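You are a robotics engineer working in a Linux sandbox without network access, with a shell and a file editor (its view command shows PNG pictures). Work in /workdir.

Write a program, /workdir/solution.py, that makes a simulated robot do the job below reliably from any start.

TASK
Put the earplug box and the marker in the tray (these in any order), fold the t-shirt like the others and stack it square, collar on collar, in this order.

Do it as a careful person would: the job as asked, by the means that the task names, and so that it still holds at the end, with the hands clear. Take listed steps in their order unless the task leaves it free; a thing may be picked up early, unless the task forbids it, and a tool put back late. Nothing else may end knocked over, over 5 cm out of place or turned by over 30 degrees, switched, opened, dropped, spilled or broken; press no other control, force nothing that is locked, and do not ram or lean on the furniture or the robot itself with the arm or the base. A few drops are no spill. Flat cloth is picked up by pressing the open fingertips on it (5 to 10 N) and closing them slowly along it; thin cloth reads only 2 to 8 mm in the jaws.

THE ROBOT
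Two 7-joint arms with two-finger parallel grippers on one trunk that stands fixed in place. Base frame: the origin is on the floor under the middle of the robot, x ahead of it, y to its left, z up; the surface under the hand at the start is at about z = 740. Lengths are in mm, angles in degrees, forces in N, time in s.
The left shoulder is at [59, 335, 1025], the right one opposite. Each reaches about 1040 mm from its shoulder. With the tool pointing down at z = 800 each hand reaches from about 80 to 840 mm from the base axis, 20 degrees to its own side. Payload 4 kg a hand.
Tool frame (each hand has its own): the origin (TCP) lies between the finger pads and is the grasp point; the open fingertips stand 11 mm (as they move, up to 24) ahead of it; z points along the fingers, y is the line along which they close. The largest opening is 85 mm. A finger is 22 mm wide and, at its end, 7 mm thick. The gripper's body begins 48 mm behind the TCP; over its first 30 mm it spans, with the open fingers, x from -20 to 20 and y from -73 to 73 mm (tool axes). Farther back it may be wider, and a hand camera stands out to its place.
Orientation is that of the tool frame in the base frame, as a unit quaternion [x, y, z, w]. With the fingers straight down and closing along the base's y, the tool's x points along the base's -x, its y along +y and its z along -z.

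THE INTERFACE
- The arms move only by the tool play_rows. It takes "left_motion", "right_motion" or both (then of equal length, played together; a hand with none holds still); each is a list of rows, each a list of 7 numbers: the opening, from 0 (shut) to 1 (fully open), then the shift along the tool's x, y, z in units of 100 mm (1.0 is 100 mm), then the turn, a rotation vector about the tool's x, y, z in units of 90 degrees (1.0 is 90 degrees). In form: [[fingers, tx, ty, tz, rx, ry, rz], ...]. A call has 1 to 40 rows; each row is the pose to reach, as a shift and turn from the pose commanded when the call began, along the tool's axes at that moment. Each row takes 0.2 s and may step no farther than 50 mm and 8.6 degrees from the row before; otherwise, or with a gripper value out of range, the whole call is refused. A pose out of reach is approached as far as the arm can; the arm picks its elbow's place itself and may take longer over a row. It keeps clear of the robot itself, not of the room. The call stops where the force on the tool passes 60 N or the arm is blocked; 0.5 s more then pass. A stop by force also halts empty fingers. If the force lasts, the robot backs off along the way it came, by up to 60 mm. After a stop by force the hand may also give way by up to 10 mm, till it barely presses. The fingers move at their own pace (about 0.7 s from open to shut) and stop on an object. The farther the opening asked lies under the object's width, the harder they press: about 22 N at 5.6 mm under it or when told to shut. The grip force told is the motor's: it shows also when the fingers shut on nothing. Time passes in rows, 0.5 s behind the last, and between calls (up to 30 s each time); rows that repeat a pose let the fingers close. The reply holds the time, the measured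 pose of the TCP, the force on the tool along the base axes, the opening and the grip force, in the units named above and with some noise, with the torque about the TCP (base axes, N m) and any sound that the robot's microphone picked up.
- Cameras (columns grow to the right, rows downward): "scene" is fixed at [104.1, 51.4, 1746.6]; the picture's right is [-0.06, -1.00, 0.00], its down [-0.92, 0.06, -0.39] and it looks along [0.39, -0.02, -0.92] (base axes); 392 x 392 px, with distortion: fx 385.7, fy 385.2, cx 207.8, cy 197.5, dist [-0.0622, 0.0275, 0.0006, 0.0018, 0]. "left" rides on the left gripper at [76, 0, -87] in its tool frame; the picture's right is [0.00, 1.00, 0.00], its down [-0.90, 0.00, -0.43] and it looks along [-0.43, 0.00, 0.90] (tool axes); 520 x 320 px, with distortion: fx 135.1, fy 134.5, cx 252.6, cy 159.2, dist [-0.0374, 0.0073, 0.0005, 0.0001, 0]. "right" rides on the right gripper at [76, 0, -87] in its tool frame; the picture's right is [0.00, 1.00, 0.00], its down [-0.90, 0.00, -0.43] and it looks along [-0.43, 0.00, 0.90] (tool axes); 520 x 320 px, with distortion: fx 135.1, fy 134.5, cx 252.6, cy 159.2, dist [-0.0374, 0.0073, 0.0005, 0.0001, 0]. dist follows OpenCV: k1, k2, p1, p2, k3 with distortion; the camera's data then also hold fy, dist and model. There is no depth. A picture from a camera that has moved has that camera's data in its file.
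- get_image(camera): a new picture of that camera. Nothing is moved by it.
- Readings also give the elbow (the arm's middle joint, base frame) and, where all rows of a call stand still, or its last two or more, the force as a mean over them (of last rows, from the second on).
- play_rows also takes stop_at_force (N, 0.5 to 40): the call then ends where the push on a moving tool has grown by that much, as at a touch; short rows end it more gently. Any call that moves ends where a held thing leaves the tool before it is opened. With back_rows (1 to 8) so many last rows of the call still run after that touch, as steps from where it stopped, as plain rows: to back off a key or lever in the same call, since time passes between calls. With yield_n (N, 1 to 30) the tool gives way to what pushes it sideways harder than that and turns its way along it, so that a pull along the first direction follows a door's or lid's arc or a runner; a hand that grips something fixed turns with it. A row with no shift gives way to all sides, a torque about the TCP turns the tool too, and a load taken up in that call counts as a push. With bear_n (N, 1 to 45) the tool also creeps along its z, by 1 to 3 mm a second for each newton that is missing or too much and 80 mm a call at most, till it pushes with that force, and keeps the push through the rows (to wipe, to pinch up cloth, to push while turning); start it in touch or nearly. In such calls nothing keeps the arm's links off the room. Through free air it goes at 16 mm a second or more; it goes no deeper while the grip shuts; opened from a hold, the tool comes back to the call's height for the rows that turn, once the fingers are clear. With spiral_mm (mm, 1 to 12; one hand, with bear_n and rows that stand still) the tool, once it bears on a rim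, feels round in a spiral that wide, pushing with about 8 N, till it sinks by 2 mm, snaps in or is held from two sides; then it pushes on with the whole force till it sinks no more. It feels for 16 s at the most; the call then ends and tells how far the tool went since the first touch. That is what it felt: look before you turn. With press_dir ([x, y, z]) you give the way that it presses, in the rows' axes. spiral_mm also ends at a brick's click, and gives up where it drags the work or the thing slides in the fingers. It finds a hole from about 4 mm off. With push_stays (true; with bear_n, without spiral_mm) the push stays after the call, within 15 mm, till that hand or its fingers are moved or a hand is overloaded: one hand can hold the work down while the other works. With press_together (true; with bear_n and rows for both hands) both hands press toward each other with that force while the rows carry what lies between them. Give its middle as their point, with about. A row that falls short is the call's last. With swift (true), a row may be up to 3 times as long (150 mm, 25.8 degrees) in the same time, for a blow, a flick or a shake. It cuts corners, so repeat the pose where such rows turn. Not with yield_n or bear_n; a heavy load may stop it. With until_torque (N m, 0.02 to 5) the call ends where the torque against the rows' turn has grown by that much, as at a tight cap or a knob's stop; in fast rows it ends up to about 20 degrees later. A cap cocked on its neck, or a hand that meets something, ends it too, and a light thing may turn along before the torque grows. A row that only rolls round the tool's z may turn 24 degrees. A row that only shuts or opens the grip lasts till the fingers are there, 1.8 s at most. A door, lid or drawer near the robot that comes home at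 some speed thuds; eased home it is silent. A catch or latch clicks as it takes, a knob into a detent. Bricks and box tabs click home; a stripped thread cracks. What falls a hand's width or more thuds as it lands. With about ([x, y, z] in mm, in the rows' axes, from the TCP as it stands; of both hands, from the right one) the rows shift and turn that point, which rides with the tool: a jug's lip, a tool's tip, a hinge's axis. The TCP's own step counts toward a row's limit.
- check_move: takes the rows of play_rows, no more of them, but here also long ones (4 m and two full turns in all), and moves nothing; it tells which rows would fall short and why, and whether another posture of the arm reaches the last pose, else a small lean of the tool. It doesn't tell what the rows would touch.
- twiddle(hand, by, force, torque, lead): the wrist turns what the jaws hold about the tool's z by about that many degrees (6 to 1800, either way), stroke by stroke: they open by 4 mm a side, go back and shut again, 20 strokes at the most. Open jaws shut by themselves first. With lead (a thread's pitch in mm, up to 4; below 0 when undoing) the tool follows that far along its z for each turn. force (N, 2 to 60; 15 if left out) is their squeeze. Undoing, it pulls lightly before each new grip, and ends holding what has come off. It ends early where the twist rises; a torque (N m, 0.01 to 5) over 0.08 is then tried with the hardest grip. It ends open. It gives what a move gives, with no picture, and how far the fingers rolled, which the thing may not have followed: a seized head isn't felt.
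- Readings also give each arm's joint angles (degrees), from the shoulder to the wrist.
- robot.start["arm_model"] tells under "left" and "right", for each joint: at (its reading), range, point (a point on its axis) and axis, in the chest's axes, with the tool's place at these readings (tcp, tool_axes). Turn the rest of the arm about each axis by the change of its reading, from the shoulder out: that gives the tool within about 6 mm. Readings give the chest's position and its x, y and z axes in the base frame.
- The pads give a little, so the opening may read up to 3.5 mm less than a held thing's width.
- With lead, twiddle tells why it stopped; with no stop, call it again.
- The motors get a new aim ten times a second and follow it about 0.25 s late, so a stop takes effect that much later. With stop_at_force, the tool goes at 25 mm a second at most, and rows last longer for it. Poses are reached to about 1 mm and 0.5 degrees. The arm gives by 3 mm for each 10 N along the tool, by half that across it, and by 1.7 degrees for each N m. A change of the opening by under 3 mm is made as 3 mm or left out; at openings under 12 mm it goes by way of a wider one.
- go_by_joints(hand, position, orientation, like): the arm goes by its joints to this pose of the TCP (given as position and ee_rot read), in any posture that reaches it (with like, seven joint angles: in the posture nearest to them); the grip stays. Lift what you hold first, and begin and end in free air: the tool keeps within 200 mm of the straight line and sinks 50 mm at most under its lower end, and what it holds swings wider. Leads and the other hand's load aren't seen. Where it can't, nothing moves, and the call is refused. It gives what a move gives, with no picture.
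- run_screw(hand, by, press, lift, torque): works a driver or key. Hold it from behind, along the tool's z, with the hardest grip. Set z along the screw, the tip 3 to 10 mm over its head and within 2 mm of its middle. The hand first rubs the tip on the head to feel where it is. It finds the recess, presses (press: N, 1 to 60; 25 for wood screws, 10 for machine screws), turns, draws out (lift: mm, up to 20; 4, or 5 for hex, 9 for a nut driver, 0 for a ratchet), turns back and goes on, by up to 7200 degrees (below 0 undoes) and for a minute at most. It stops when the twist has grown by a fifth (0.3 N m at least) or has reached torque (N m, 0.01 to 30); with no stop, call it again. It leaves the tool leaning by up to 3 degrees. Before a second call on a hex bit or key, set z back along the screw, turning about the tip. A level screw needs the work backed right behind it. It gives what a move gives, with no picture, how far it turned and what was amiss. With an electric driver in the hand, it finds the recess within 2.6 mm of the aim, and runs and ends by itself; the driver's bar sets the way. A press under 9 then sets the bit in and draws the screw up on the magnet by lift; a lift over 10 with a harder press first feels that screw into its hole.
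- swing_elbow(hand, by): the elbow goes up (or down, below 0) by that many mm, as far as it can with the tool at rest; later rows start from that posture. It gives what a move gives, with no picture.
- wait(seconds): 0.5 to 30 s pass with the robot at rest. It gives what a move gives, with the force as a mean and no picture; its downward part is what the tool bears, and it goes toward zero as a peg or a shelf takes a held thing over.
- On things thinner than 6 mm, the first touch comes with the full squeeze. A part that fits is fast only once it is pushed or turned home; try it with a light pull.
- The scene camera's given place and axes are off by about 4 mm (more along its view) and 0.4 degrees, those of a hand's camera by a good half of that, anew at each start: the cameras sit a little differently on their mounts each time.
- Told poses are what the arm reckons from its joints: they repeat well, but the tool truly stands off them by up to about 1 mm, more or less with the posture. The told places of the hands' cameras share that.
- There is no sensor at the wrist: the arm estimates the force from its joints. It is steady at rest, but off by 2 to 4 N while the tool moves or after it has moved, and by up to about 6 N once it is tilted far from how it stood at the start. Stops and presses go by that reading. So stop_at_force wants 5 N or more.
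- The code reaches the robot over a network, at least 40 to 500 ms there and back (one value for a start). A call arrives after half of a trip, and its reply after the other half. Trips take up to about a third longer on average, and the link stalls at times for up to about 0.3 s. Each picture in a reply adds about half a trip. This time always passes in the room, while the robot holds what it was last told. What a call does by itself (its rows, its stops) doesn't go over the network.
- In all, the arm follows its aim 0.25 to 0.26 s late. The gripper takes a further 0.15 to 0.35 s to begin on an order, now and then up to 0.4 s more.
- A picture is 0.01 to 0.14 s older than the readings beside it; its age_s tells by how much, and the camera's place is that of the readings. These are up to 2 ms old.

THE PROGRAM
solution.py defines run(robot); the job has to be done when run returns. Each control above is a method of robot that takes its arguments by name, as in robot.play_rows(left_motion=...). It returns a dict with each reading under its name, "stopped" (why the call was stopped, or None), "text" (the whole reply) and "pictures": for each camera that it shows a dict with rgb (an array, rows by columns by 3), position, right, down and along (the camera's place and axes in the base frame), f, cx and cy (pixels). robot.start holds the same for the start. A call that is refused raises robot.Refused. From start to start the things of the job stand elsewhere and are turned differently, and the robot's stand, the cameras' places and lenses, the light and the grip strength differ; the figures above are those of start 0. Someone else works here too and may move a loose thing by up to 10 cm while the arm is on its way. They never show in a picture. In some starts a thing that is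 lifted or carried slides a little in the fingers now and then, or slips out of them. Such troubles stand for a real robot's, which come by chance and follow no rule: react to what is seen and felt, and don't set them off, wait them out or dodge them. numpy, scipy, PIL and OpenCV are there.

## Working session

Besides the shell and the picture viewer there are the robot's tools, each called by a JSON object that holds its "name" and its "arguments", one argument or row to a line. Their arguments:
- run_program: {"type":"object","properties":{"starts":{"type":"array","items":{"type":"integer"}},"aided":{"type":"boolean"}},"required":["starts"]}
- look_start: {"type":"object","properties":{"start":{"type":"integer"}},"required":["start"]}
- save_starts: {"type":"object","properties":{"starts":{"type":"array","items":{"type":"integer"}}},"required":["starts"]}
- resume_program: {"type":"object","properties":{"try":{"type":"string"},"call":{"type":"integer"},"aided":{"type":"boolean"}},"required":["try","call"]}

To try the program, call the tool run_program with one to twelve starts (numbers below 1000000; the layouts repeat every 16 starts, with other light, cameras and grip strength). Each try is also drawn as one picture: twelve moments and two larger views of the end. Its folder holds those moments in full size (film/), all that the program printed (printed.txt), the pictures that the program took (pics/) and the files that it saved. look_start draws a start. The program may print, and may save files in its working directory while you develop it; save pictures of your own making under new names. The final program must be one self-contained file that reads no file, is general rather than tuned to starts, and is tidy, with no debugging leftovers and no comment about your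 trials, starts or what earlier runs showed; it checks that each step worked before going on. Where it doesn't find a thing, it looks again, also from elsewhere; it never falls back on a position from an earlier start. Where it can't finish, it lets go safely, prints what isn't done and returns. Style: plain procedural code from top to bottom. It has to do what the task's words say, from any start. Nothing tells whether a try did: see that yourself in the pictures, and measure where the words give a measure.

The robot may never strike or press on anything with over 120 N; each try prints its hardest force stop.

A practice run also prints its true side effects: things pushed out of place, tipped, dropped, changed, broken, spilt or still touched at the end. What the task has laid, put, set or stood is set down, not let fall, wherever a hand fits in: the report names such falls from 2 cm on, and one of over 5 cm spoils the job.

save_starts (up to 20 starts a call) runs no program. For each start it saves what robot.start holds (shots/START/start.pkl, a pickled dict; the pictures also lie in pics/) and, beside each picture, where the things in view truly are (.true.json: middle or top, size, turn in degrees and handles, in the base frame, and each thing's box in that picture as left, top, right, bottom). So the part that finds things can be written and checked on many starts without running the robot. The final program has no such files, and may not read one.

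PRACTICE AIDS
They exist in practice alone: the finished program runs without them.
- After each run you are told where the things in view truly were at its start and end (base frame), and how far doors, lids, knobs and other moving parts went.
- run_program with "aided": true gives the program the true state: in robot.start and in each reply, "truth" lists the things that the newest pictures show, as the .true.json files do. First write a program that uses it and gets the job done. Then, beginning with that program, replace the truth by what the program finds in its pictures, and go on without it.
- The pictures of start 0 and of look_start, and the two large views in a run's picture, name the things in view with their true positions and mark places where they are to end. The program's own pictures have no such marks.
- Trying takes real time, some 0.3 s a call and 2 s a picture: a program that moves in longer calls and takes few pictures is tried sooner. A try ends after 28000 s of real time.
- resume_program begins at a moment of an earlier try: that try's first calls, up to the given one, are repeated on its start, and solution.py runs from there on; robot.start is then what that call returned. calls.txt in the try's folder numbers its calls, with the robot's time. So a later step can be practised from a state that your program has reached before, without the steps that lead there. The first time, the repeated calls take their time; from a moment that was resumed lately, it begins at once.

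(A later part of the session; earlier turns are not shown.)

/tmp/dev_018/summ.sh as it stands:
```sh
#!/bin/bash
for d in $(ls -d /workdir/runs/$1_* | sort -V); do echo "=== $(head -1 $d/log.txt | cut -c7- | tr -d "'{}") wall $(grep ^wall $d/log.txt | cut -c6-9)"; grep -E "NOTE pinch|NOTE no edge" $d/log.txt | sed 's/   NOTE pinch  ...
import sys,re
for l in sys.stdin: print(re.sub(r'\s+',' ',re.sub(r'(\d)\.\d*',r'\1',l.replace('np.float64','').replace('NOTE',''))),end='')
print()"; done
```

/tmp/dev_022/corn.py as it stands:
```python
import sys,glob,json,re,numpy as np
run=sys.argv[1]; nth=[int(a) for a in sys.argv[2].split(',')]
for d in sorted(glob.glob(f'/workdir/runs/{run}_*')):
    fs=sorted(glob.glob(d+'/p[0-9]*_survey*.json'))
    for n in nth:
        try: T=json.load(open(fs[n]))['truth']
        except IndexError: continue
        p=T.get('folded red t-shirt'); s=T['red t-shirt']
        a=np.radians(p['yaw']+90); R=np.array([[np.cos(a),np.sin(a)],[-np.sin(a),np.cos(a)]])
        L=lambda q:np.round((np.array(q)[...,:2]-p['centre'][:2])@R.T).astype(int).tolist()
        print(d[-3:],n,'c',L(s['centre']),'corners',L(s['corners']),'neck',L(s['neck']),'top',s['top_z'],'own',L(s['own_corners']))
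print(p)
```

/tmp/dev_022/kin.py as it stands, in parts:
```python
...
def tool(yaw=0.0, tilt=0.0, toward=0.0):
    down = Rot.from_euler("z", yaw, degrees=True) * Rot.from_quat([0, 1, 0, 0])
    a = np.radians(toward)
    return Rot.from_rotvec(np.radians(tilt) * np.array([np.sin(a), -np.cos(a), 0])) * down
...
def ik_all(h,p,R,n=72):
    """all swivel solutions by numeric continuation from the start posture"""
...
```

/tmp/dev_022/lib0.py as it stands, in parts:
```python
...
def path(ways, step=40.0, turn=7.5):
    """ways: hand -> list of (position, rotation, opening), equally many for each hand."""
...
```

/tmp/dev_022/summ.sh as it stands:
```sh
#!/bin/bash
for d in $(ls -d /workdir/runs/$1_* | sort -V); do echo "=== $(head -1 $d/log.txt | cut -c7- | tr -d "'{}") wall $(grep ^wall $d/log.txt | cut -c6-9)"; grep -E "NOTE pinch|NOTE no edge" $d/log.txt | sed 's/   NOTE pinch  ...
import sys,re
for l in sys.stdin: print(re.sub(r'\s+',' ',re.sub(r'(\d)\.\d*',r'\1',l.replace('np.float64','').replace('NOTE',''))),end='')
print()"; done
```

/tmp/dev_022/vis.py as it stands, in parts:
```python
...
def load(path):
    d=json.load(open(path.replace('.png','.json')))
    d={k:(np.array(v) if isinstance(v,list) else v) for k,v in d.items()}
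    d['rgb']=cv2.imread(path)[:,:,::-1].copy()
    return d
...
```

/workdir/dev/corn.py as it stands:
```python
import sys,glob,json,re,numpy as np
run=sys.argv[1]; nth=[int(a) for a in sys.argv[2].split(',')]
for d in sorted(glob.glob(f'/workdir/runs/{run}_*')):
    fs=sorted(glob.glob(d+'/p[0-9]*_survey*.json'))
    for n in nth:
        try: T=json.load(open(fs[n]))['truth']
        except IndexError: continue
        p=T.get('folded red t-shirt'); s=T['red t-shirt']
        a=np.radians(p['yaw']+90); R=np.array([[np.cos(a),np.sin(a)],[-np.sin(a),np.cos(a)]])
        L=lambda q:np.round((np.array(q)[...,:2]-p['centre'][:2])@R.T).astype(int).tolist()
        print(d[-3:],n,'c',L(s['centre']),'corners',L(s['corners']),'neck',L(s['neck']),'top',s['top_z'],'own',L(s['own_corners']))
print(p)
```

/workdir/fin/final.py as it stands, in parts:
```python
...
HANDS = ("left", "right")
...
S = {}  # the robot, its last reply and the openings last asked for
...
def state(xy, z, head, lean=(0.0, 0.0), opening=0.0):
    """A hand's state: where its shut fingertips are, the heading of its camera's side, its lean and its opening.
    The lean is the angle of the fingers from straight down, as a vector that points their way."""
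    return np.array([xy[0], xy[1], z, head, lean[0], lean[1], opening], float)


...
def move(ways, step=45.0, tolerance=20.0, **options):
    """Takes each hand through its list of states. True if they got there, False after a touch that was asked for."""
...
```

```bash
cd /workdir; dev/summ.sh 024 2>/dev/null | cut -c1-330; python3 dev/corn.py 024 -3 2>&1 | grep -v '^354' | cut -c1-260; python3 dev/frame.py 024 4 survey -3 800 1.1 344,345,346,347,348,349,350,351,352,353,355
```

```text
=== 344  wall 2388
l 34 2 ;r 33 5.3 ;l 33 5.6 ;r 34 2.7 ;l 34 7.7 ;r 34 8.3 ;l 42 6.8 ;r 42 8 ;
746 746 760 760 764 776 776 776 776 776 776 813 812 812  packet 30 300  packet 440 300  packet -160 307 
=== 345 WAIST: 134.0, HEM_SHIFT: 10.0 wall 2509
l 34 2.8 ;r 33 5.5 ;l 33 5.2 ;r 34 2.8 ;l 34 6 ;r 34 7.2 ;l 42 8.5 ;r 42 8.8 ;
746 746 763 763 764 790 790 790 790 790 790 823 823 823  packet 30 283  packet 430 288  packet -160 291 
=== 346  wall 2477
l 34 2.7 ;r 33 5.1 ;l 33 5.1 ;r 34 2.1 ;l 34 6.9 ;r 34 7.5 ;l 42 7.2 ;r 42 6.3 ;
746 746 762 762 767 782 782 782 782 782 782 820 818 818  packet 30 295  packet 432 298  packet -160 300 
=== 347 HALF: 156.0, WAIST: 140.0, HEM_SHIFT: 14.0, LAST: 110.0 wall 2354
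l 34 2.7 ;r 33 4.4 ;l 33 5.1 ;r 34 3.1 ;l 34 7.5 ;r 34 6.8 ;l 42 7.1 ;r 42 7.1 ;
746 746 761 761 763 780 780 780 780 780 780 817 817 817  packet 30 296  packet 440 299  packet -160 305 
=== 348  wall 2523
l 34 2 ;r 33 5.5 ;l 33 3.5 ;r 34 2 ;l 34 6.6 ;r 34 7.4 ;l 42 8.6 ;r 42 6.6 ;
746 746 762 762 763 781 781 781 781 781 781 818 818 818  packet 30 300  packet 429 303  packet -160 306 
=== 349 WAIST: 134.0, HEM_SHIFT: 10.0 wall 2588
l 34 3.1 ;r 33 5.9 ;l 33 3.8 ;r 34 2.1 ;l 34 7.7 ;r 34 6.6 ;l 42 8 ;r 42 7.7 ;
746 746 761 761 767 782 782 782 782 782 782 814 814 814  packet 30 287  packet 423 291  packet -160 295 
=== 350  wall 2519
l 34 2.9 ;r 33 4.4 ;l 33 3.9 ;r 34 2.9 ;l 34 6 ;r 34 7.5 ;l 42 6.8 ;r 42 8.1 ;
746 746 763 763 768 777 777 777 777 777 777 816 816 816  packet 30 297  packet 421 301  packet -160 300 
=== 351 HALF: 156.0, WAIST: 140.0, HEM_SHIFT: 14.0, LAST: 110.0 wall 2586
l 34 3.6 ;r 33 4 ;l 33 4 ;r 34 2.8 ;l 34 5.2 ;r 34 4 ;l 42 8.4 ;r 42 7.2 ;
746 746 762 762 764 783 783 783 783 783 783 815 815 815  packet 30 297  packet 416 299  packet -160 299 
=== 352  wall 2293
l 34 2.6 ;r 33 3.6 ;l 33 5.3 ;r 34 2.6 ;l 34 6.9 ;r 34 6.9 ;l 42 6.9 ;r 42 8.2 ;
746 746 760 760 763 784 784 784 784 784 784 819 819 819  packet 30 297  packet 421 297  packet -160 302 
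=== 353 WAIST: 134.0, HEM_SHIFT: 10.0 wall 2432
l 34 2 ;r 33 5.3 ;l 33 4.8 ;r 34 3.2 ;l 34 6.5 ;r 34 7.1 ;l 42 8 ;r 42 8 ;
746 746 760 760 766 782 782 782 782 782 782 815 815 815  packet 30 297  packet 429 303  packet -160 305 
=== 354  wall 300.

     !! left hand out of reach, approached as far as the arm can: row 9 (row 9: joint 7 at its end (1 is at the shoulder); short by 23.0 mm and 5.0 degrees) [36.0, 92.3, 113.6, 110.2, -83.8, 112.8, -175.2] [-15.4, 24.2, 4.3, 74.1,
     !! left hand out of reach, approached as far as the arm can: row 9 (row 9: joint 6, 7 at its end (1 is at the shoulder); short by 25.0 mm and 6.0 degrees) [35.0, 94.3, 116.0, 110.2, -85.0, 116.0, -175.2] [-15.4, 24.2, 4.3, 74
     !! left hand out of reach, approached as far as the arm can: row 6 (row 6: joint 6, 7 at its end (1 is at the shoulder); short by 5.0 mm and 3.0 degrees) [68.6, 69.5, 123.2, 96.9, -62.7, 117.4, -175.3] [-15.4, 24.2, 4.3, 74.1
     !! left hand out of reach, approached as far as the arm can: row 6 (row 6: joint 6, 7 at its end (1 is at the shoulder); short by 4.0 mm and 3.0 degrees) [68.5, 69.3, 122.9, 97.2, -62.7, 117.3, -175.3] [-15.4, 24.2, 4.3, 74.1

=== 355 HALF: 156.0, WAIST: 140.0, HEM_SHIFT: 14.0, LAST: 110.0 wall 2052
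l 34 2.4 ;r 33 6 ;l 33 5.6 ;r 34 2 ;l 34 7.2 ;r 34 7.6 ;l 42 6.8 ;r 42 7.6 ;
746 746 762 762 765 782 782 782 782 782 782 822 821 821  packet 30 299  packet 415 301  packet -160 301 
344 -3 c [-16, -7] corners [[-174, 137], [-179, -134], [156, -147], [158, 133]] neck [171, 14] top 813.0 own [[128, 52], [121, -59], [-5, -111], [51, -70]]
345 -3 c [-19, 2] corners [[-173, 144], [-172, -122], [152, -134], [149, 146]] neck [165, 12] top 823.0 own [[125, 30], [115, -38], [52, -64], [48, -69]]
346 -3 c [-20, -8] corners [[-176, 111], [-182, -125], [155, -130], [141, 128]] neck [158, -19] top 820.0 own [[122, 25], [117, -4], [66, -31], [60, -63]]
347 -3 c [-19, -3] corners [[-165, 146], [-191, -111], [153, -135], [150, 133]] neck [166, -12] top 817.0 own [[125, 38], [120, -47], [58, -56], [52, -65]]
348 -3 c [-17, -10] corners [[-175, 127], [-182, -129], [158, -148], [156, 124]] neck [169, 1] top 818.0 own [[121, 21], [114, -44], [51, -78], [44, -77]]
349 -3 c [-21, 1] corners [[-181, 132], [-190, -120], [166, -123], [148, 135]] neck [171, -11] top 814.0 own [[120, 32], [108, -20], [43, -41], [55, -70]]
350 -3 c [-23, 0] corners [[-179, 135], [-192, -110], [153, -136], [155, 121]] neck [163, -15] top 816.0 own [[102, 87], [111, -4], [36, 9], [42, -74]]
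351 -3 c [-15, 0] corners [[-171, 137], [-179, -125], [163, -130], [144, 149]] neck [171, 5] top 815.0 own [[109, 84], [114, -12], [49, -51], [57, -63]]
352 -3 c [-19, -9] corners [[-169, 128], [-176, -126], [154, -142], [148, 127]] neck [164, -4] top 819.0 own [[122, 16], [119, -25], [-21, -87], [54, -69]]
353 -3 c [-19, -16] corners [[-176, 123], [-188, -137], [153, -147], [146, 131]] neck [165, -11] top 815.0 own [[121, 13], [109, -44], [47, -103], [51, -75]]
355 -3 c [-26, -4] corners [[-174, 135], [-193, -116], [162, -137], [144, 134]] neck [166, -23] top 822.0 own [[97, 93], [84, -3], [23, -78], [49, -56]]
{'name': 'folded red t-shirt', 'centre': [603.0, -377.0, 769.0], 'size': [286.0, 372.0, 20.0], 'yaw': -83.0, 'tilt': 0, 'foot_top_z': [760.0, 779.0]}
```

View /tmp/s.png

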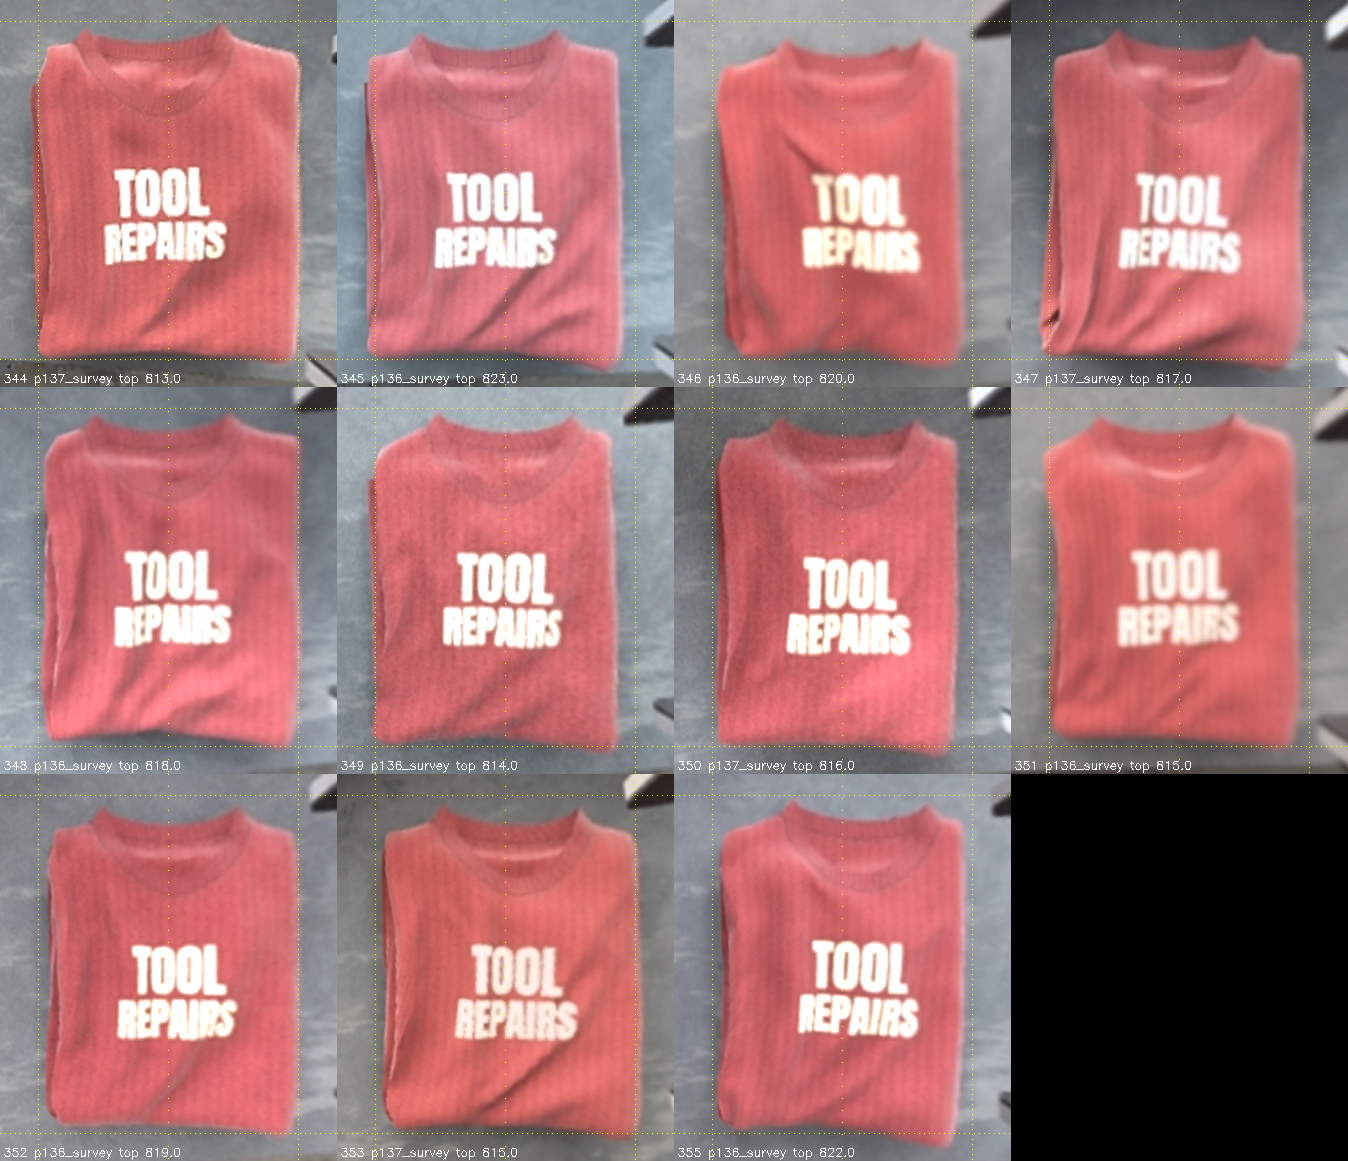

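```bash
cd /workdir; python3 - <<'F'
import glob,pickle,numpy as np
A={'left':[],'right':[]};I=[]
for d in sorted(glob.glob('shots/*/start.pkl'),key=lambda d:int(d.split('/')[1])):
    s=pickle.load(open(d,'rb')); i=int(d.split('/')[1]); I.append(i)
    for h in A: A[h].append(np.r_[s[h+'_joint angles'],s[h+'_position'],s[h+'_ee_rot'],s[h+'_gripper_width']])
np.set_printoptions(precision=1,suppress=True,linewidth=200)
print(len(I))
for h in A:
    a=np.array(A[h]); m=np.median(a,0); print(h,'\n',m,'\n',a.min(0),'\n',a.max(0))
    for i,r in zip(I,a):
        if abs(r-m)[:7].max()>40: print('  ',i,i%16,r)
F
python3 - <<'F'
import sys; sys.path.insert(0,'/workdir/dev')
from kin import *
for h,p,yaw in (('left',(480,150,1053),0),('right',(520,-480,1053),-50),('right',(500,-250,1053),0)):
    print(h,ik_all(h,p,tool(yaw)))
F
```

```text
147
left 
 [  -9.5   26.8  -40.1   83.8   17.1   77.9  148.3  496.   221.6 1026.9    0.     1.     0.     0.    85.2] 
 [-128.3  -50.1  -80.9   75.   -48.    69.2 -159.3  410.9  125.3  972.1   -0.     1.    -0.    -0.    85. ] 
 [ 139.4   54.    82.4   94.1   53.   100.9  162.9  567.9  357.8 1082.     0.     1.     0.     0.    85.3]
   326 6 [-28.7  54.  -80.9  77.8  53.   89.9 133.9 564.8 272.  972.3   0.    1.    0.    0.   85.2]
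   354 2 [  29.8   25.1   52.8   79.7  -19.8   84.8 -158.   515.2  357.8 1063.5    0.     1.     0.     0.    85.3]
   530 2 [ 135.   -44.8   79.7   88.8   44.5   98.1  128.5  463.7  283.4 1067.     0.     1.     0.     0.    85.2]
   546 2 [ 139.4  -45.6   82.4   87.6   45.5   97.   127.   475.5  262.6 1057.6    0.     1.    -0.     0.    85.3]
   626 2 [  41.6   31.    65.3   92.2  -28.9   75.7 -152.   503.   326.9  991.9    0.     1.     0.     0.    85.1]
   674 2 [-128.3  -50.1  -72.1   94.1  -48.   100.9 -126.9  443.9  312.8 1035.1   -0.     1.     0.    -0.    85.3]
   690 2 [  32.8   33.2   50.7   85.7  -26.2   73.5 -159.3  544.9  310.4  972.8    0.     1.     0.     0.    85.1]
right 
 [ -15.9   31.6  -50.7   83.2   24.3   79.3  141.9  499.2 -204.9 1023.     0.     1.     0.     0.    85.2] 
 [ -37.4   15.3  -79.6   69.6    6.1   70.3  134.1  409.7 -312.   972.8   -0.     1.    -0.    -0.    85. ] 
 [  22.    44.6  -16.1   92.1   39.9   89.3  150.   562.8  -79.  1082.     0.     1.     0.     0.    85.3]
left (np.float64(570.414103963077), [(0, [24, 21, 2, 80, -1, 80, 158]), (20, [-2, 25, -39, 79, 16, 82, 143]), (40, [-14, 35, -67, 78, 31, 87, 130]), (60, [-17, 45, -87, 78, 45, 96, 118]), (80, [-16, 56, -103, 78, 58, 107, 108])])
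right (np.float64(589.4508037147799), [(0, [-17, 24, 1, 74, -1, 82, 149]), (20, [-39, 28, -36, 73, 16, 83, 135]), (40, [-51, 37, -63, 73, 32, 89, 122]), (60, [-55, 47, -83, 73, 47, 97, 112]), (80, [-54, 57, -100, 73, 60, 108, 103])])
right (np.float64(561.7937788904395), [(0, [11, 19, 1, 82, 0, 79, 170]), (20, [-17, 24, -41, 81, 16, 81, 155]), (40, [-29, 34, -69, 80, 31, 87, 142]), (60, [-32, 45, -88, 80, 45, 96, 130]), (80, [-30, 56, -104, 80, 57, 107, 120])])
```

```bash
cd /workdir; cat > solution.py <<'F'
import numpy as np
def run(robot):
    r = robot.start
    print("start", r["left_joint angles"], r["left_elbow"])
    for pos, like in (([480, 150, 1053], [0, 25, -35, 80, 15, 80, 145]), ([480, 150, 1253], [0, 25, -35, 80, 15, 80, 145])):
        try:
            r = robot.go_by_joints(hand="left", position=pos, orientation=[0, 1, 0, 0], like=like)
            print("went", r["time_s"], r["left_joint angles"], r["left_position"], r["stopped"], [l for l in r["text"].split("\n") if not l.startswith(("left_", "right_", "chest", "time"))])
        except robot.Refused as e:
            print("refused", e)
F
```

```text
(no output)
```

{"name": "run_program", "arguments": {
  "starts": [530,674,626],
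  "aided": true
}}

```text
start 530: the program ran to its end; ended at 2 s after 2 calls; force stops 0; side effects: none; picture: runs/028_start530/film.png
truly, at the start (base frame, mm): earplug box middle [350.0, 156.0, 751.0], turned -76.0 degrees; tray inside top [486.0, 351.0, 744.0], turned -103.0 degrees; marker middle [520.0, 221.0, 749.0], turned 3.0 degrees; red t-shirt middle [694.0, -173.0, 742.0], its own corners (two of the hem, then the upper outer ends) [[370.0, -476.0, 742.0], [292.0, 15.0, 742.0], [817.0, 213.0, 741.0], [930.0, -502.0, 741.0]], the middle of its top edge [1003.0, -124.0, 742.0], 100% lying open; tray middle [486.0, 351.0, 755.0], turned -103.0 degrees
truly, at the end (base frame, mm): earplug box middle [350.0, 156.0, 751.0], turned -76.0 degrees; tray inside top [486.0, 351.0, 744.0], turned -103.0 degrees; marker middle [520.0, 221.0, 749.0], turned 3.0 degrees; red t-shirt middle [694.0, -173.0, 742.0], its own corners (two of the hem, then the upper outer ends) [[370.0, -476.0, 742.0], [292.0, 15.0, 742.0], [817.0, 213.0, 741.0], [930.0, -502.0, 741.0]], the middle of its top edge [1003.0, -124.0, 742.0], 100% lying open; tray middle [486.0, 351.0, 755.0], turned -103.0 degrees
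start [135.0, -44.8, 79.7, 88.8, 44.5, 98.1, 128.5] [273.9, 528.8, 1328.0]
went 1.9 [126.2, -39.8, 72.3, 88.5, 42.1, 95.8, 128.8] [458.2, 288.5, 1116.6] stopped (left hand): the arm was blocked; the commanded pose is now the measured one ['the left upper arm leant on something, up to 45 N', 'hardest press of base, trunk or arm so far: 33 N', 'stops so far: 1', 'stopped (left hand): the arm was blocked; the commanded pose is now the measured one']
refused it found no way there; nothing moved

start 674: the program ran to its end; ended at 18 s after 2 calls; force stops 0; side effects: none; picture: runs/028_start674/film.png
truly, at the start (base frame, mm): earplug box middle [350.0, 156.0, 751.0], turned -76.0 degrees; tray inside top [485.0, 351.0, 744.0], turned -103.0 degrees; marker middle [520.0, 222.0, 749.0], turned 3.0 degrees; red t-shirt middle [694.0, -173.0, 742.0], its own corners (two of the hem, then the upper outer ends) [[370.0, -476.0, 742.0], [292.0, 16.0, 742.0], [816.0, 213.0, 741.0], [931.0, -501.0, 741.0]], the middle of its top edge [1003.0, -123.0, 742.0], 100% lying open; tray middle [485.0, 351.0, 755.0], turned -103.0 degrees
truly, at the end (base frame, mm): earplug box middle [350.0, 156.0, 751.0], turned -76.0 degrees; tray inside top [485.0, 351.0, 744.0], turned -103.0 degrees; marker middle [520.0, 222.0, 749.0], turned 3.0 degrees; red t-shirt middle [694.0, -173.0, 742.0], its own corners (two of the hem, then the upper outer ends) [[370.0, -476.0, 742.0], [292.0, 16.0, 742.0], [816.0, 213.0, 741.0], [931.0, -501.0, 741.0]], the middle of its top edge [1003.0, -123.0, 742.0], 100% lying open
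start [-128.3, -50.1, -72.1, 94.1, -48.0, 100.9, -126.9] [255.0, 68.0, 1290.0]
went 14.5 [0.2, 24.5, -35.7, 78.8, 14.1, 81.2, 144.6] [480.1, 149.5, 1052.9] None []
went 17.4 [16.2, 24.8, -16.4, 36.6, 7.8, 117.5, 152.4] [478.5, 150.9, 1252.9] None []

start 626: the program ran to its end; ended at 16 s after 2 calls; force stops 0; side effects: none; picture: runs/028_start626/film.png
truly, at the start (base frame, mm): earplug box middle [350.0, 156.0, 751.0], turned -76.0 degrees; tray inside top [485.0, 351.0, 744.0], turned -103.0 degrees; marker middle [520.0, 222.0, 749.0], turned 3.0 degrees; red t-shirt middle [694.0, -173.0, 742.0], its own corners (two of the hem, then the upper outer ends) [[370.0, -476.0, 742.0], [292.0, 16.0, 742.0], [816.0, 213.0, 741.0], [931.0, -501.0, 741.0]], the middle of its top edge [1003.0, -123.0, 742.0], 100% lying open; tray middle [485.0, 351.0, 755.0], turned -103.0 degrees
truly, at the end (base frame, mm): earplug box middle [350.0, 156.0, 751.0], turned -76.0 degrees; tray inside top [485.0, 351.0, 744.0], turned -103.0 degrees; marker middle [520.0, 222.0, 749.0], turned 3.0 degrees; red t-shirt middle [694.0, -173.0, 742.0], its own corners (two of the hem, then the upper outer ends) [[370.0, -476.0, 742.0], [292.0, 16.0, 742.0], [816.0, 213.0, 741.0], [931.0, -501.0, 741.0]], the middle of its top edge [1003.0, -123.0, 742.0], 100% lying open; tray middle [485.0, 351.0, 755.0], turned -103.0 degrees
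start [41.6, 31.0, 65.3, 92.2, -28.9, 75.7, -152.0] [232.1, 189.8, 1382.1]
went 15.7 [0.0, 24.3, -35.6, 79.0, 13.9, 81.0, 144.4] [479.5, 150.0, 1053.3] None []
refused it found no way there; nothing moved
```

View /workdir/runs/028_start674/film.png

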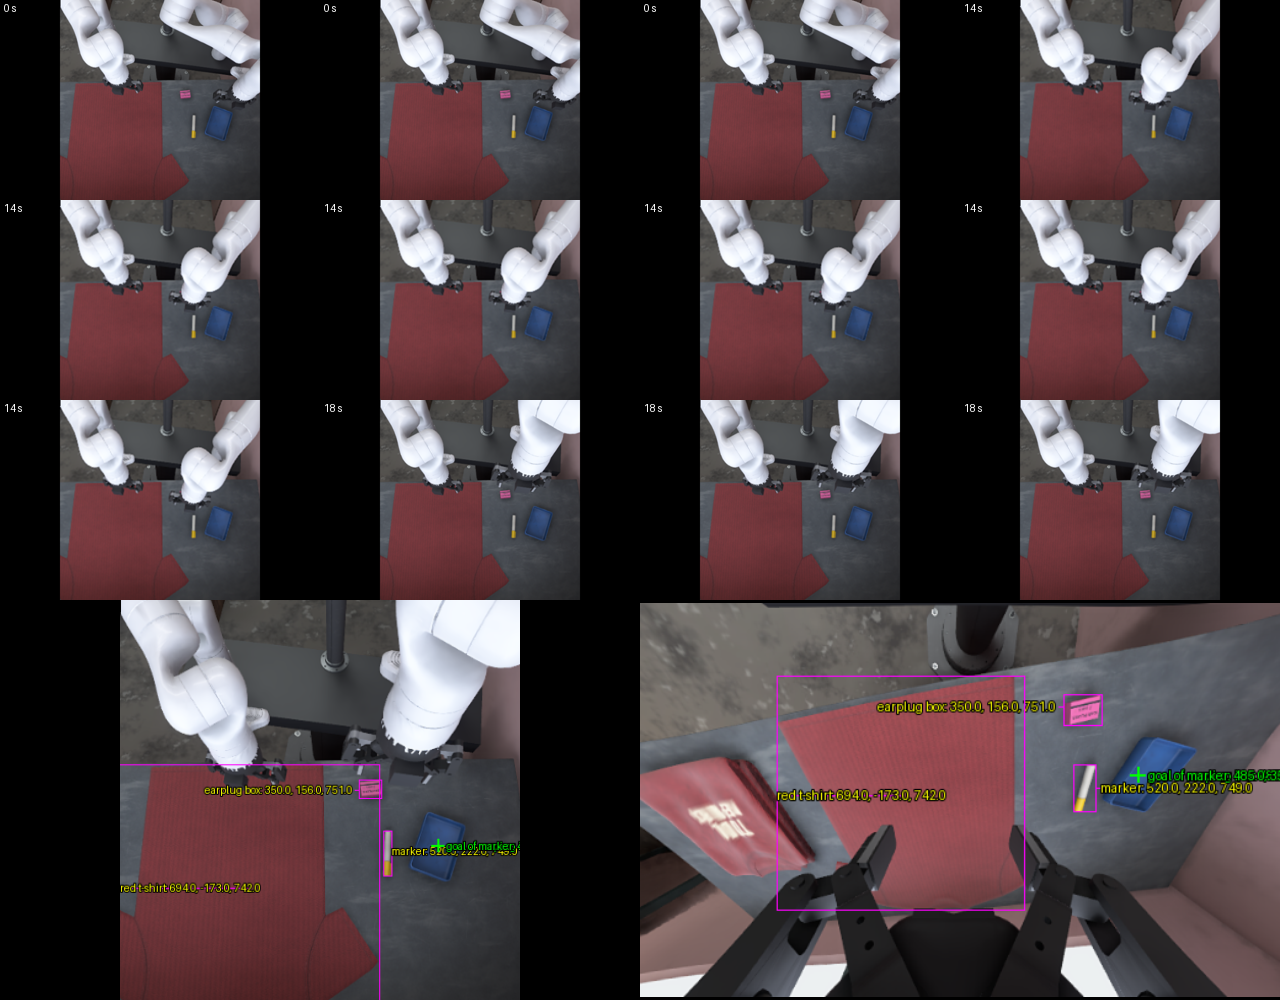

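{"name": "save_starts", "arguments": {
  "starts": [706,722,738,754,770,786,802,818,834,850,866,882,898,914,930,946,962,978,994,1010]
}}

```text
shots/706: start.pkl, pics/000_scene.true.json, pics/000_right.true.json, pics/000_left.true.json
shots/722: start.pkl, pics/000_scene.true.json, pics/000_right.true.json, pics/000_left.true.json
shots/738: start.pkl, pics/000_scene.true.json, pics/000_right.true.json, pics/000_left.true.json
shots/754: start.pkl, pics/000_scene.true.json, pics/000_right.true.json, pics/000_left.true.json
shots/770: start.pkl, pics/000_scene.true.json, pics/000_right.true.json, pics/000_left.true.json
shots/786: start.pkl, pics/000_scene.true.json, pics/000_right.true.json, pics/000_left.true.json
shots/802: start.pkl, pics/000_scene.true.json, pics/000_right.true.json, pics/000_left.true.json
shots/818: start.pkl, pics/000_scene.true.json, pics/000_right.true.json, pics/000_left.true.json
shots/834: start.pkl, pics/000_scene.true.json, pics/000_right.true.json, pics/000_left.true.json
shots/850: start.pkl, pics/000_scene.true.json, pics/000_right.true.json, pics/000_left.true.json
shots/866: start.pkl, pics/000_scene.true.json, pics/000_right.true.json, pics/000_left.true.json
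shots/882: start.pkl, pics/000_scene.true.json, pics/000_right.true.json, pics/000_left.true.json
shots/898: start.pkl, pics/000_scene.true.json, pics/000_right.true.json, pics/000_left.true.json
shots/914: start.pkl, pics/000_scene.true.json, pics/000_right.true.json, pics/000_left.true.json
shots/930: start.pkl, pics/000_scene.true.json, pics/000_right.true.json, pics/000_left.true.json
shots/946: start.pkl, pics/000_scene.true.json, pics/000_right.true.json, pics/000_left.true.json
shots/962: start.pkl, pics/000_scene.true.json, pics/000_right.true.json, pics/000_left.true.json
shots/978: start.pkl, pics/000_scene.true.json, pics/000_right.true.json, pics/000_left.true.json
shots/994: start.pkl, pics/000_scene.true.json, pics/000_right.true.json, pics/000_left.true.json
shots/1010: start.pkl, pics/000_scene.true.json, pics/000_right.true.json, pics/000_left.true.json
```

```bash
cd /workdir; python3 - <<'F'
import glob,pickle,numpy as np
np.set_printoptions(precision=0,suppress=True,linewidth=200)
for d in sorted(glob.glob('shots/*/start.pkl'),key=lambda d:int(d.split('/')[1])):
    i=int(d.split('/')[1])
    if i%16!=2: continue
    s=pickle.load(open(d,'rb')); q=np.array(s['left_joint angles'])
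    if abs(q-[0,25,-35,80,15,80,145]).max()>50: print(i,q,np.array(s['left_position']),np.array(s['left_elbow']),np.array(s['right_position']))
    else: print(i,end=' ')
F
```

```text
2 210 306 322 338 354 [  30.   25.   53.   80.  -20.   85. -158.] [ 515.  358. 1064.] [ 223.  246. 1404.] [ 452.  -79. 1068.]
514 530 [135. -45.  80.  89.  44.  98. 128.] [ 464.  283. 1067.] [ 274.  529. 1328.] [ 532. -111. 1007.]
546 [139. -46.  82.  88.  46.  97. 127.] [ 476.  263. 1058.] [ 292.  515. 1324.] [ 444. -118. 1054.]
562 578 594 610 626 [  42.   31.   65.   92.  -29.   76. -152.] [503. 327. 992.] [ 232.  190. 1382.] [ 529. -125.  987.]
642 658 674 [-128.  -50.  -72.   94.  -48.  101. -127.] [ 444.  313. 1035.] [ 255.   68. 1290.] [ 448. -102. 1032.]
690 [  33.   33.   51.   86.  -26.   74. -159.] [545. 310. 973.] [ 261.  209. 1374.] [ 524. -145. 1020.]
706 722 738 [  27.   28.   48.   93.  -22.   69. -155.] [508. 366. 972.] [ 241.  246. 1395.] [ 447. -110. 1054.]
754 770 786 [137. -45.  80.  87.  45.  99. 128.] [ 469.  275. 1071.] [ 280.  522. 1328.] [ 453.  -79. 1058.]
802 [  42.   26.   66.   88.  -24.   82. -154.] [ 493.  340. 1043.] [ 210.  209. 1399.] [ 451.  -89. 1082.]
818 834 850 [-52.  30. -82.  93.  30.  83. 147.] [ 437.  322. 1050.] [ 178.  497. 1393.] [ 511. -184. 1028.]
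866 882 898 914 [  32.   29.   57.   82.  -25.   82. -155.] [ 528.  355. 1034.] [ 244.  227. 1389.] [ 445. -116. 1072.]
930 [  37.   35.   60.   84.  -30.   78. -155.] [542. 316. 993.] [ 260.  191. 1368.] [ 451.  -88. 1040.]
946 962 978 994 [  30.   26.   52.   86.  -21.   78. -156.] [ 511.  364. 1025.] [ 228.  244. 1401.] [ 509. -191. 1048.]
1010 
```

```bash
cd /workdir; cp fin/final.py /tmp/final_024.py; cat fin/final.py - > solution.py <<'F'


def run(robot):
    S.update(robot=robot, last=robot.start, opening={hand: robot.start[hand + "_gripper_width"] for hand in HANDS})
    def show(tag):
        r = S["last"]
        print(tag, r["time_s"], r["left_joint angles"], r["left_position"], r["left_elbow"], [l for l in r["text"].split("\n") if not l.startswith(("left_", "right_", "chest", "time"))] if tag != "start" else "")
    show("start")
    xy = (540, 60) if abs(robot.start["left_position"][0] - 475.5) < 0.2 else (480, 150)
    try:
        move({"right": [state((520, -420), 1030, 155, opening=85)], "left": [state(xy, 1030, -180, opening=85)]})
    except Trouble as t:
        print(t)
    show("moved")
    try:
        S["last"] = robot.go_by_joints(hand="left", position=S["last"]["left_position"], orientation=S["last"]["left_ee_rot"], like=[0, 25, -35, 80, 15, 80, 145])
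        show("went")
    except robot.Refused as e:
        print("refused", e)
F
```

```text
(no output)
```

{"name": "run_program", "arguments": {
  "starts": [530,546,786,674,994],
  "aided": true
}}

```text
start 530: the program ran to its end; ended at 11 s after 2 calls; force stops 0; side effects: none; picture: runs/030_start530/film.png
truly, at the start (base frame, mm): earplug box middle [350.0, 156.0, 751.0], turned -76.0 degrees; tray inside top [486.0, 351.0, 744.0], turned -103.0 degrees; marker middle [520.0, 221.0, 749.0], turned 3.0 degrees; red t-shirt middle [694.0, -173.0, 742.0], its own corners (two of the hem, then the upper outer ends) [[370.0, -476.0, 742.0], [292.0, 15.0, 742.0], [817.0, 213.0, 741.0], [930.0, -502.0, 741.0]], the middle of its top edge [1003.0, -124.0, 742.0], 100% lying open; tray middle [486.0, 351.0, 755.0], turned -103.0 degrees
truly, at the end (base frame, mm): earplug box middle [350.0, 156.0, 751.0], turned -76.0 degrees; tray inside top [486.0, 351.0, 744.0], turned -103.0 degrees; marker middle [520.0, 221.0, 749.0], turned 3.0 degrees; red t-shirt middle [694.0, -173.0, 742.0], its own corners (two of the hem, then the upper outer ends) [[370.0, -476.0, 742.0], [292.0, 15.0, 742.0], [817.0, 213.0, 741.0], [930.0, -502.0, 741.0]], the middle of its top edge [1003.0, -124.0, 742.0], 100% lying open; tray middle [486.0, 351.0, 755.0], turned -103.0 degrees; folded red t-shirt middle [632.0, -684.0, 769.0], turned -78.0 degrees; folded red t-shirt middle [638.0, -678.0, 750.0], turned -80.0 degrees
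start 0.0 [135.0, -44.8, 79.7, 88.8, 44.5, 98.1, 128.5] [463.7, 283.4, 1067.0] [273.9, 528.8, 1328.0] 
moved 2.8 [158.2, -45.4, 90.0, 81.4, 45.7, 96.0, 117.8] [479.9, 150.6, 1053.1] [338.1, 428.1, 1325.0] ["left joints allow a turn about the tool's z of: [70.0, -320.0]", "right joints allow a turn about the tool's z of: [360.0, -20.0]"]
went 10.6 [0.4, 24.2, -35.0, 79.0, 13.9, 80.9, 145.0] [479.9, 151.3, 1052.9] [229.0, 335.0, 1410.0] []

start 546: the program ran to its end; ended at 10 s after 2 calls; force stops 0; side effects: none; picture: runs/030_start546/film.png
truly, at the start (base frame, mm): earplug box middle [350.0, 156.0, 751.0], turned -76.0 degrees; tray inside top [486.0, 351.0, 744.0], turned -103.0 degrees; marker middle [520.0, 221.0, 749.0], turned 3.0 degrees; red t-shirt middle [694.0, -173.0, 742.0], its own corners (two of the hem, then the upper outer ends) [[370.0, -476.0, 742.0], [292.0, 15.0, 742.0], [817.0, 213.0, 741.0], [930.0, -502.0, 741.0]], the middle of its top edge [1003.0, -124.0, 742.0], 100% lying open; tray middle [486.0, 351.0, 755.0], turned -103.0 degrees
truly, at the end (base frame, mm): earplug box middle [350.0, 156.0, 751.0], turned -76.0 degrees; tray inside top [486.0, 351.0, 744.0], turned -103.0 degrees; marker middle [520.0, 221.0, 749.0], turned 3.0 degrees; red t-shirt middle [694.0, -173.0, 742.0], its own corners (two of the hem, then the upper outer ends) [[370.0, -476.0, 742.0], [292.0, 15.0, 742.0], [817.0, 213.0, 741.0], [930.0, -502.0, 741.0]], the middle of its top edge [1003.0, -124.0, 742.0], 100% lying open; folded red t-shirt middle [632.0, -684.0, 769.0], turned -78.0 degrees; tray middle [486.0, 351.0, 755.0], turned -103.0 degrees; folded red t-shirt middle [638.0, -678.0, 750.0], turned -80.0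 degrees
start 0.0 [139.4, -45.6, 82.4, 87.6, 45.5, 97.0, 127.0] [475.5, 262.6, 1057.6] [291.9, 515.1, 1323.9] 
moved 2.1 [175.4, -54.0, 91.3, 62.6, 56.7, 104.7, 118.0] [534.8, 75.4, 1052.9] [396.0, 345.1, 1277.0] ['left hand out of reach, approached as far as the arm can: row 7 (row 7: joint 1 at its end (1 is at the shoulder); short by 17.0 mm and 0.0 degrees)', "left joints allow a turn about the tool's z of: [60.0, -290.0]", "right joints allow a turn about the tool's z of: [360.0, -20.0]"]
went 10.1 [13.2, 35.8, -31.3, 59.9, 17.8, 88.8, 139.9] [534.8, 74.9, 1052.9] [297.9, 281.0, 1368.0] []

start 786: the program ran to its end; ended at 10 s after 2 calls; force stops 0; side effects: none; picture: runs/030_start786/film.png
truly, at the start (base frame, mm): earplug box middle [350.0, 156.0, 751.0], turned -76.0 degrees; tray inside top [485.0, 351.0, 744.0], turned -103.0 degrees; marker middle [520.0, 222.0, 749.0], turned 3.0 degrees; red t-shirt middle [694.0, -173.0, 742.0], its own corners (two of the hem, then the upper outer ends) [[370.0, -476.0, 742.0], [292.0, 16.0, 742.0], [816.0, 213.0, 741.0], [931.0, -501.0, 741.0]], the middle of its top edge [1003.0, -123.0, 742.0], 100% lying open; tray middle [485.0, 351.0, 755.0], turned -103.0 degrees
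truly, at the end (base frame, mm): earplug box middle [350.0, 156.0, 751.0], turned -76.0 degrees; tray inside top [485.0, 351.0, 744.0], turned -103.0 degrees; marker middle [520.0, 222.0, 749.0], turned 3.0 degrees; red t-shirt middle [694.0, -173.0, 742.0], its own corners (two of the hem, then the upper outer ends) [[370.0, -476.0, 742.0], [292.0, 16.0, 742.0], [816.0, 213.0, 741.0], [931.0, -501.0, 741.0]], the middle of its top edge [1003.0, -123.0, 742.0], 100% lying open; tray middle [485.0, 351.0, 755.0], turned -103.0 degrees; folded red t-shirt middle [633.0, -684.0, 769.0], turned -78.0 degrees; folded red t-shirt middle [638.0, -677.0, 750.0], turned -80.0 degrees
start 0.0 [136.8, -44.7, 80.5, 87.2, 44.6, 98.6, 128.2] [468.7, 275.1, 1070.9] [280.0, 522.0, 1327.9] 
moved 2.2 [158.3, -45.5, 89.9, 81.4, 45.8, 96.1, 117.6] [480.3, 150.5, 1052.8] [339.2, 427.8, 1323.9] ["left joints allow a turn about the tool's z of: [70.0, -320.0]", "right joints allow a turn about the tool's z of: [360.0, -20.0]"]
went 9.9 [0.7, 24.2, -34.6, 79.1, 13.8, 80.8, 144.9] [480.5, 151.0, 1052.5] [229.0, 334.1, 1410.0] []

start 674: the program ran to its end; ended at 19 s after 2 calls; force stops 0; side effects: none; picture: runs/030_start674/film.png
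truly, at the start (base frame, mm): earplug box middle [350.0, 156.0, 751.0], turned -76.0 degrees; tray inside top [485.0, 351.0, 744.0], turned -103.0 degrees; marker middle [520.0, 222.0, 749.0], turned 3.0 degrees; red t-shirt middle [694.0, -173.0, 742.0], its own corners (two of the hem, then the upper outer ends) [[370.0, -476.0, 742.0], [292.0, 16.0, 742.0], [816.0, 213.0, 741.0], [931.0, -501.0, 741.0]], the middle of its top edge [1003.0, -123.0, 742.0], 100% lying open; tray middle [485.0, 351.0, 755.0], turned -103.0 degrees
truly, at the end (base frame, mm): earplug box middle [350.0, 156.0, 751.0], turned -76.0 degrees; tray inside top [485.0, 351.0, 744.0], turned -103.0 degrees; marker middle [520.0, 222.0, 749.0], turned 3.0 degrees; red t-shirt middle [694.0, -173.0, 742.0], its own corners (two of the hem, then the upper outer ends) [[370.0, -476.0, 742.0], [292.0, 16.0, 742.0], [816.0, 213.0, 741.0], [931.0, -501.0, 741.0]], the middle of its top edge [1003.0, -123.0, 742.0], 100% lying open; tray middle [485.0, 351.0, 755.0], turned -103.0 degrees; folded red t-shirt middle [633.0, -684.0, 769.0], turned -78.0 degrees; folded red t-shirt middle [638.0, -677.0, 750.0], turned -80.0 degrees
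start 0.0 [-128.3, -50.1, -72.1, 94.1, -48.0, 100.9, -126.9] [443.9, 312.8, 1035.1] [255.0, 68.0, 1290.0] 
moved 3.1 [-117.4, -53.9, -75.5, 78.2, -55.5, 108.6, -153.9] [479.7, 149.4, 1053.5] [208.8, 20.0, 1267.8] ["left joints allow a turn about the tool's z of: [360.0, -20.0]", "right joints allow a turn about the tool's z of: [360.0, -20.0]"]
went 19.0 [-0.7, 24.8, -37.2, 78.6, 14.7, 81.4, 143.9] [480.0, 149.5, 1053.6] [232.9, 338.9, 1408.1] []

start 994: the program ran to its end; ended at 20 s after 2 calls; force stops 0; side effects: none; picture: runs/030_start994/film.png
truly, at the start (base frame, mm): earplug box middle [350.0, 156.0, 751.0], turned -76.0 degrees; tray inside top [486.0, 351.0, 744.0], turned -103.0 degrees; marker middle [520.0, 221.0, 749.0], turned 3.0 degrees; red t-shirt middle [694.0, -173.0, 742.0], its own corners (two of the hem, then the upper outer ends) [[370.0, -476.0, 742.0], [292.0, 15.0, 742.0], [817.0, 213.0, 741.0], [930.0, -502.0, 741.0]], the middle of its top edge [1003.0, -124.0, 742.0], 100% lying open; tray middle [486.0, 351.0, 755.0], turned -103.0 degrees
truly, at the end (base frame, mm): earplug box middle [350.0, 156.0, 751.0], turned -76.0 degrees; tray inside top [486.0, 351.0, 744.0], turned -103.0 degrees; marker middle [520.0, 221.0, 749.0], turned 3.0 degrees; red t-shirt middle [694.0, -173.0, 742.0], its own corners (two of the hem, then the upper outer ends) [[370.0, -476.0, 742.0], [292.0, 15.0, 742.0], [817.0, 213.0, 741.0], [930.0, -502.0, 741.0]], the middle of its top edge [1003.0, -124.0, 742.0], 100% lying open; tray middle [486.0, 351.0, 755.0], turned -103.0 degrees; folded red t-shirt middle [632.0, -684.0, 769.0], turned -78.0 degrees; folded red t-shirt middle [638.0, -678.0, 750.0],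 turned -80.0 degrees
start 0.0 [29.5, 25.9, 52.2, 86.0, -20.6, 78.1, -155.9] [511.0, 364.1, 1025.1] [228.0, 244.0, 1401.0] 
moved 2.6 [64.3, 31.6, 70.7, 81.4, -29.6, 87.4, -175.3] [480.4, 151.2, 1053.5] [166.2, 131.1, 1380.2] ["left joints allow a turn about the tool's z of: [360.0, -20.0]", "right joints allow a turn about the tool's z of: [360.0, -60.0]"]
went 20.2 [-0.1, 24.6, -35.9, 78.8, 14.2, 81.3, 144.3] [480.1, 150.8, 1053.1] [231.0, 337.0, 1409.1] []
```

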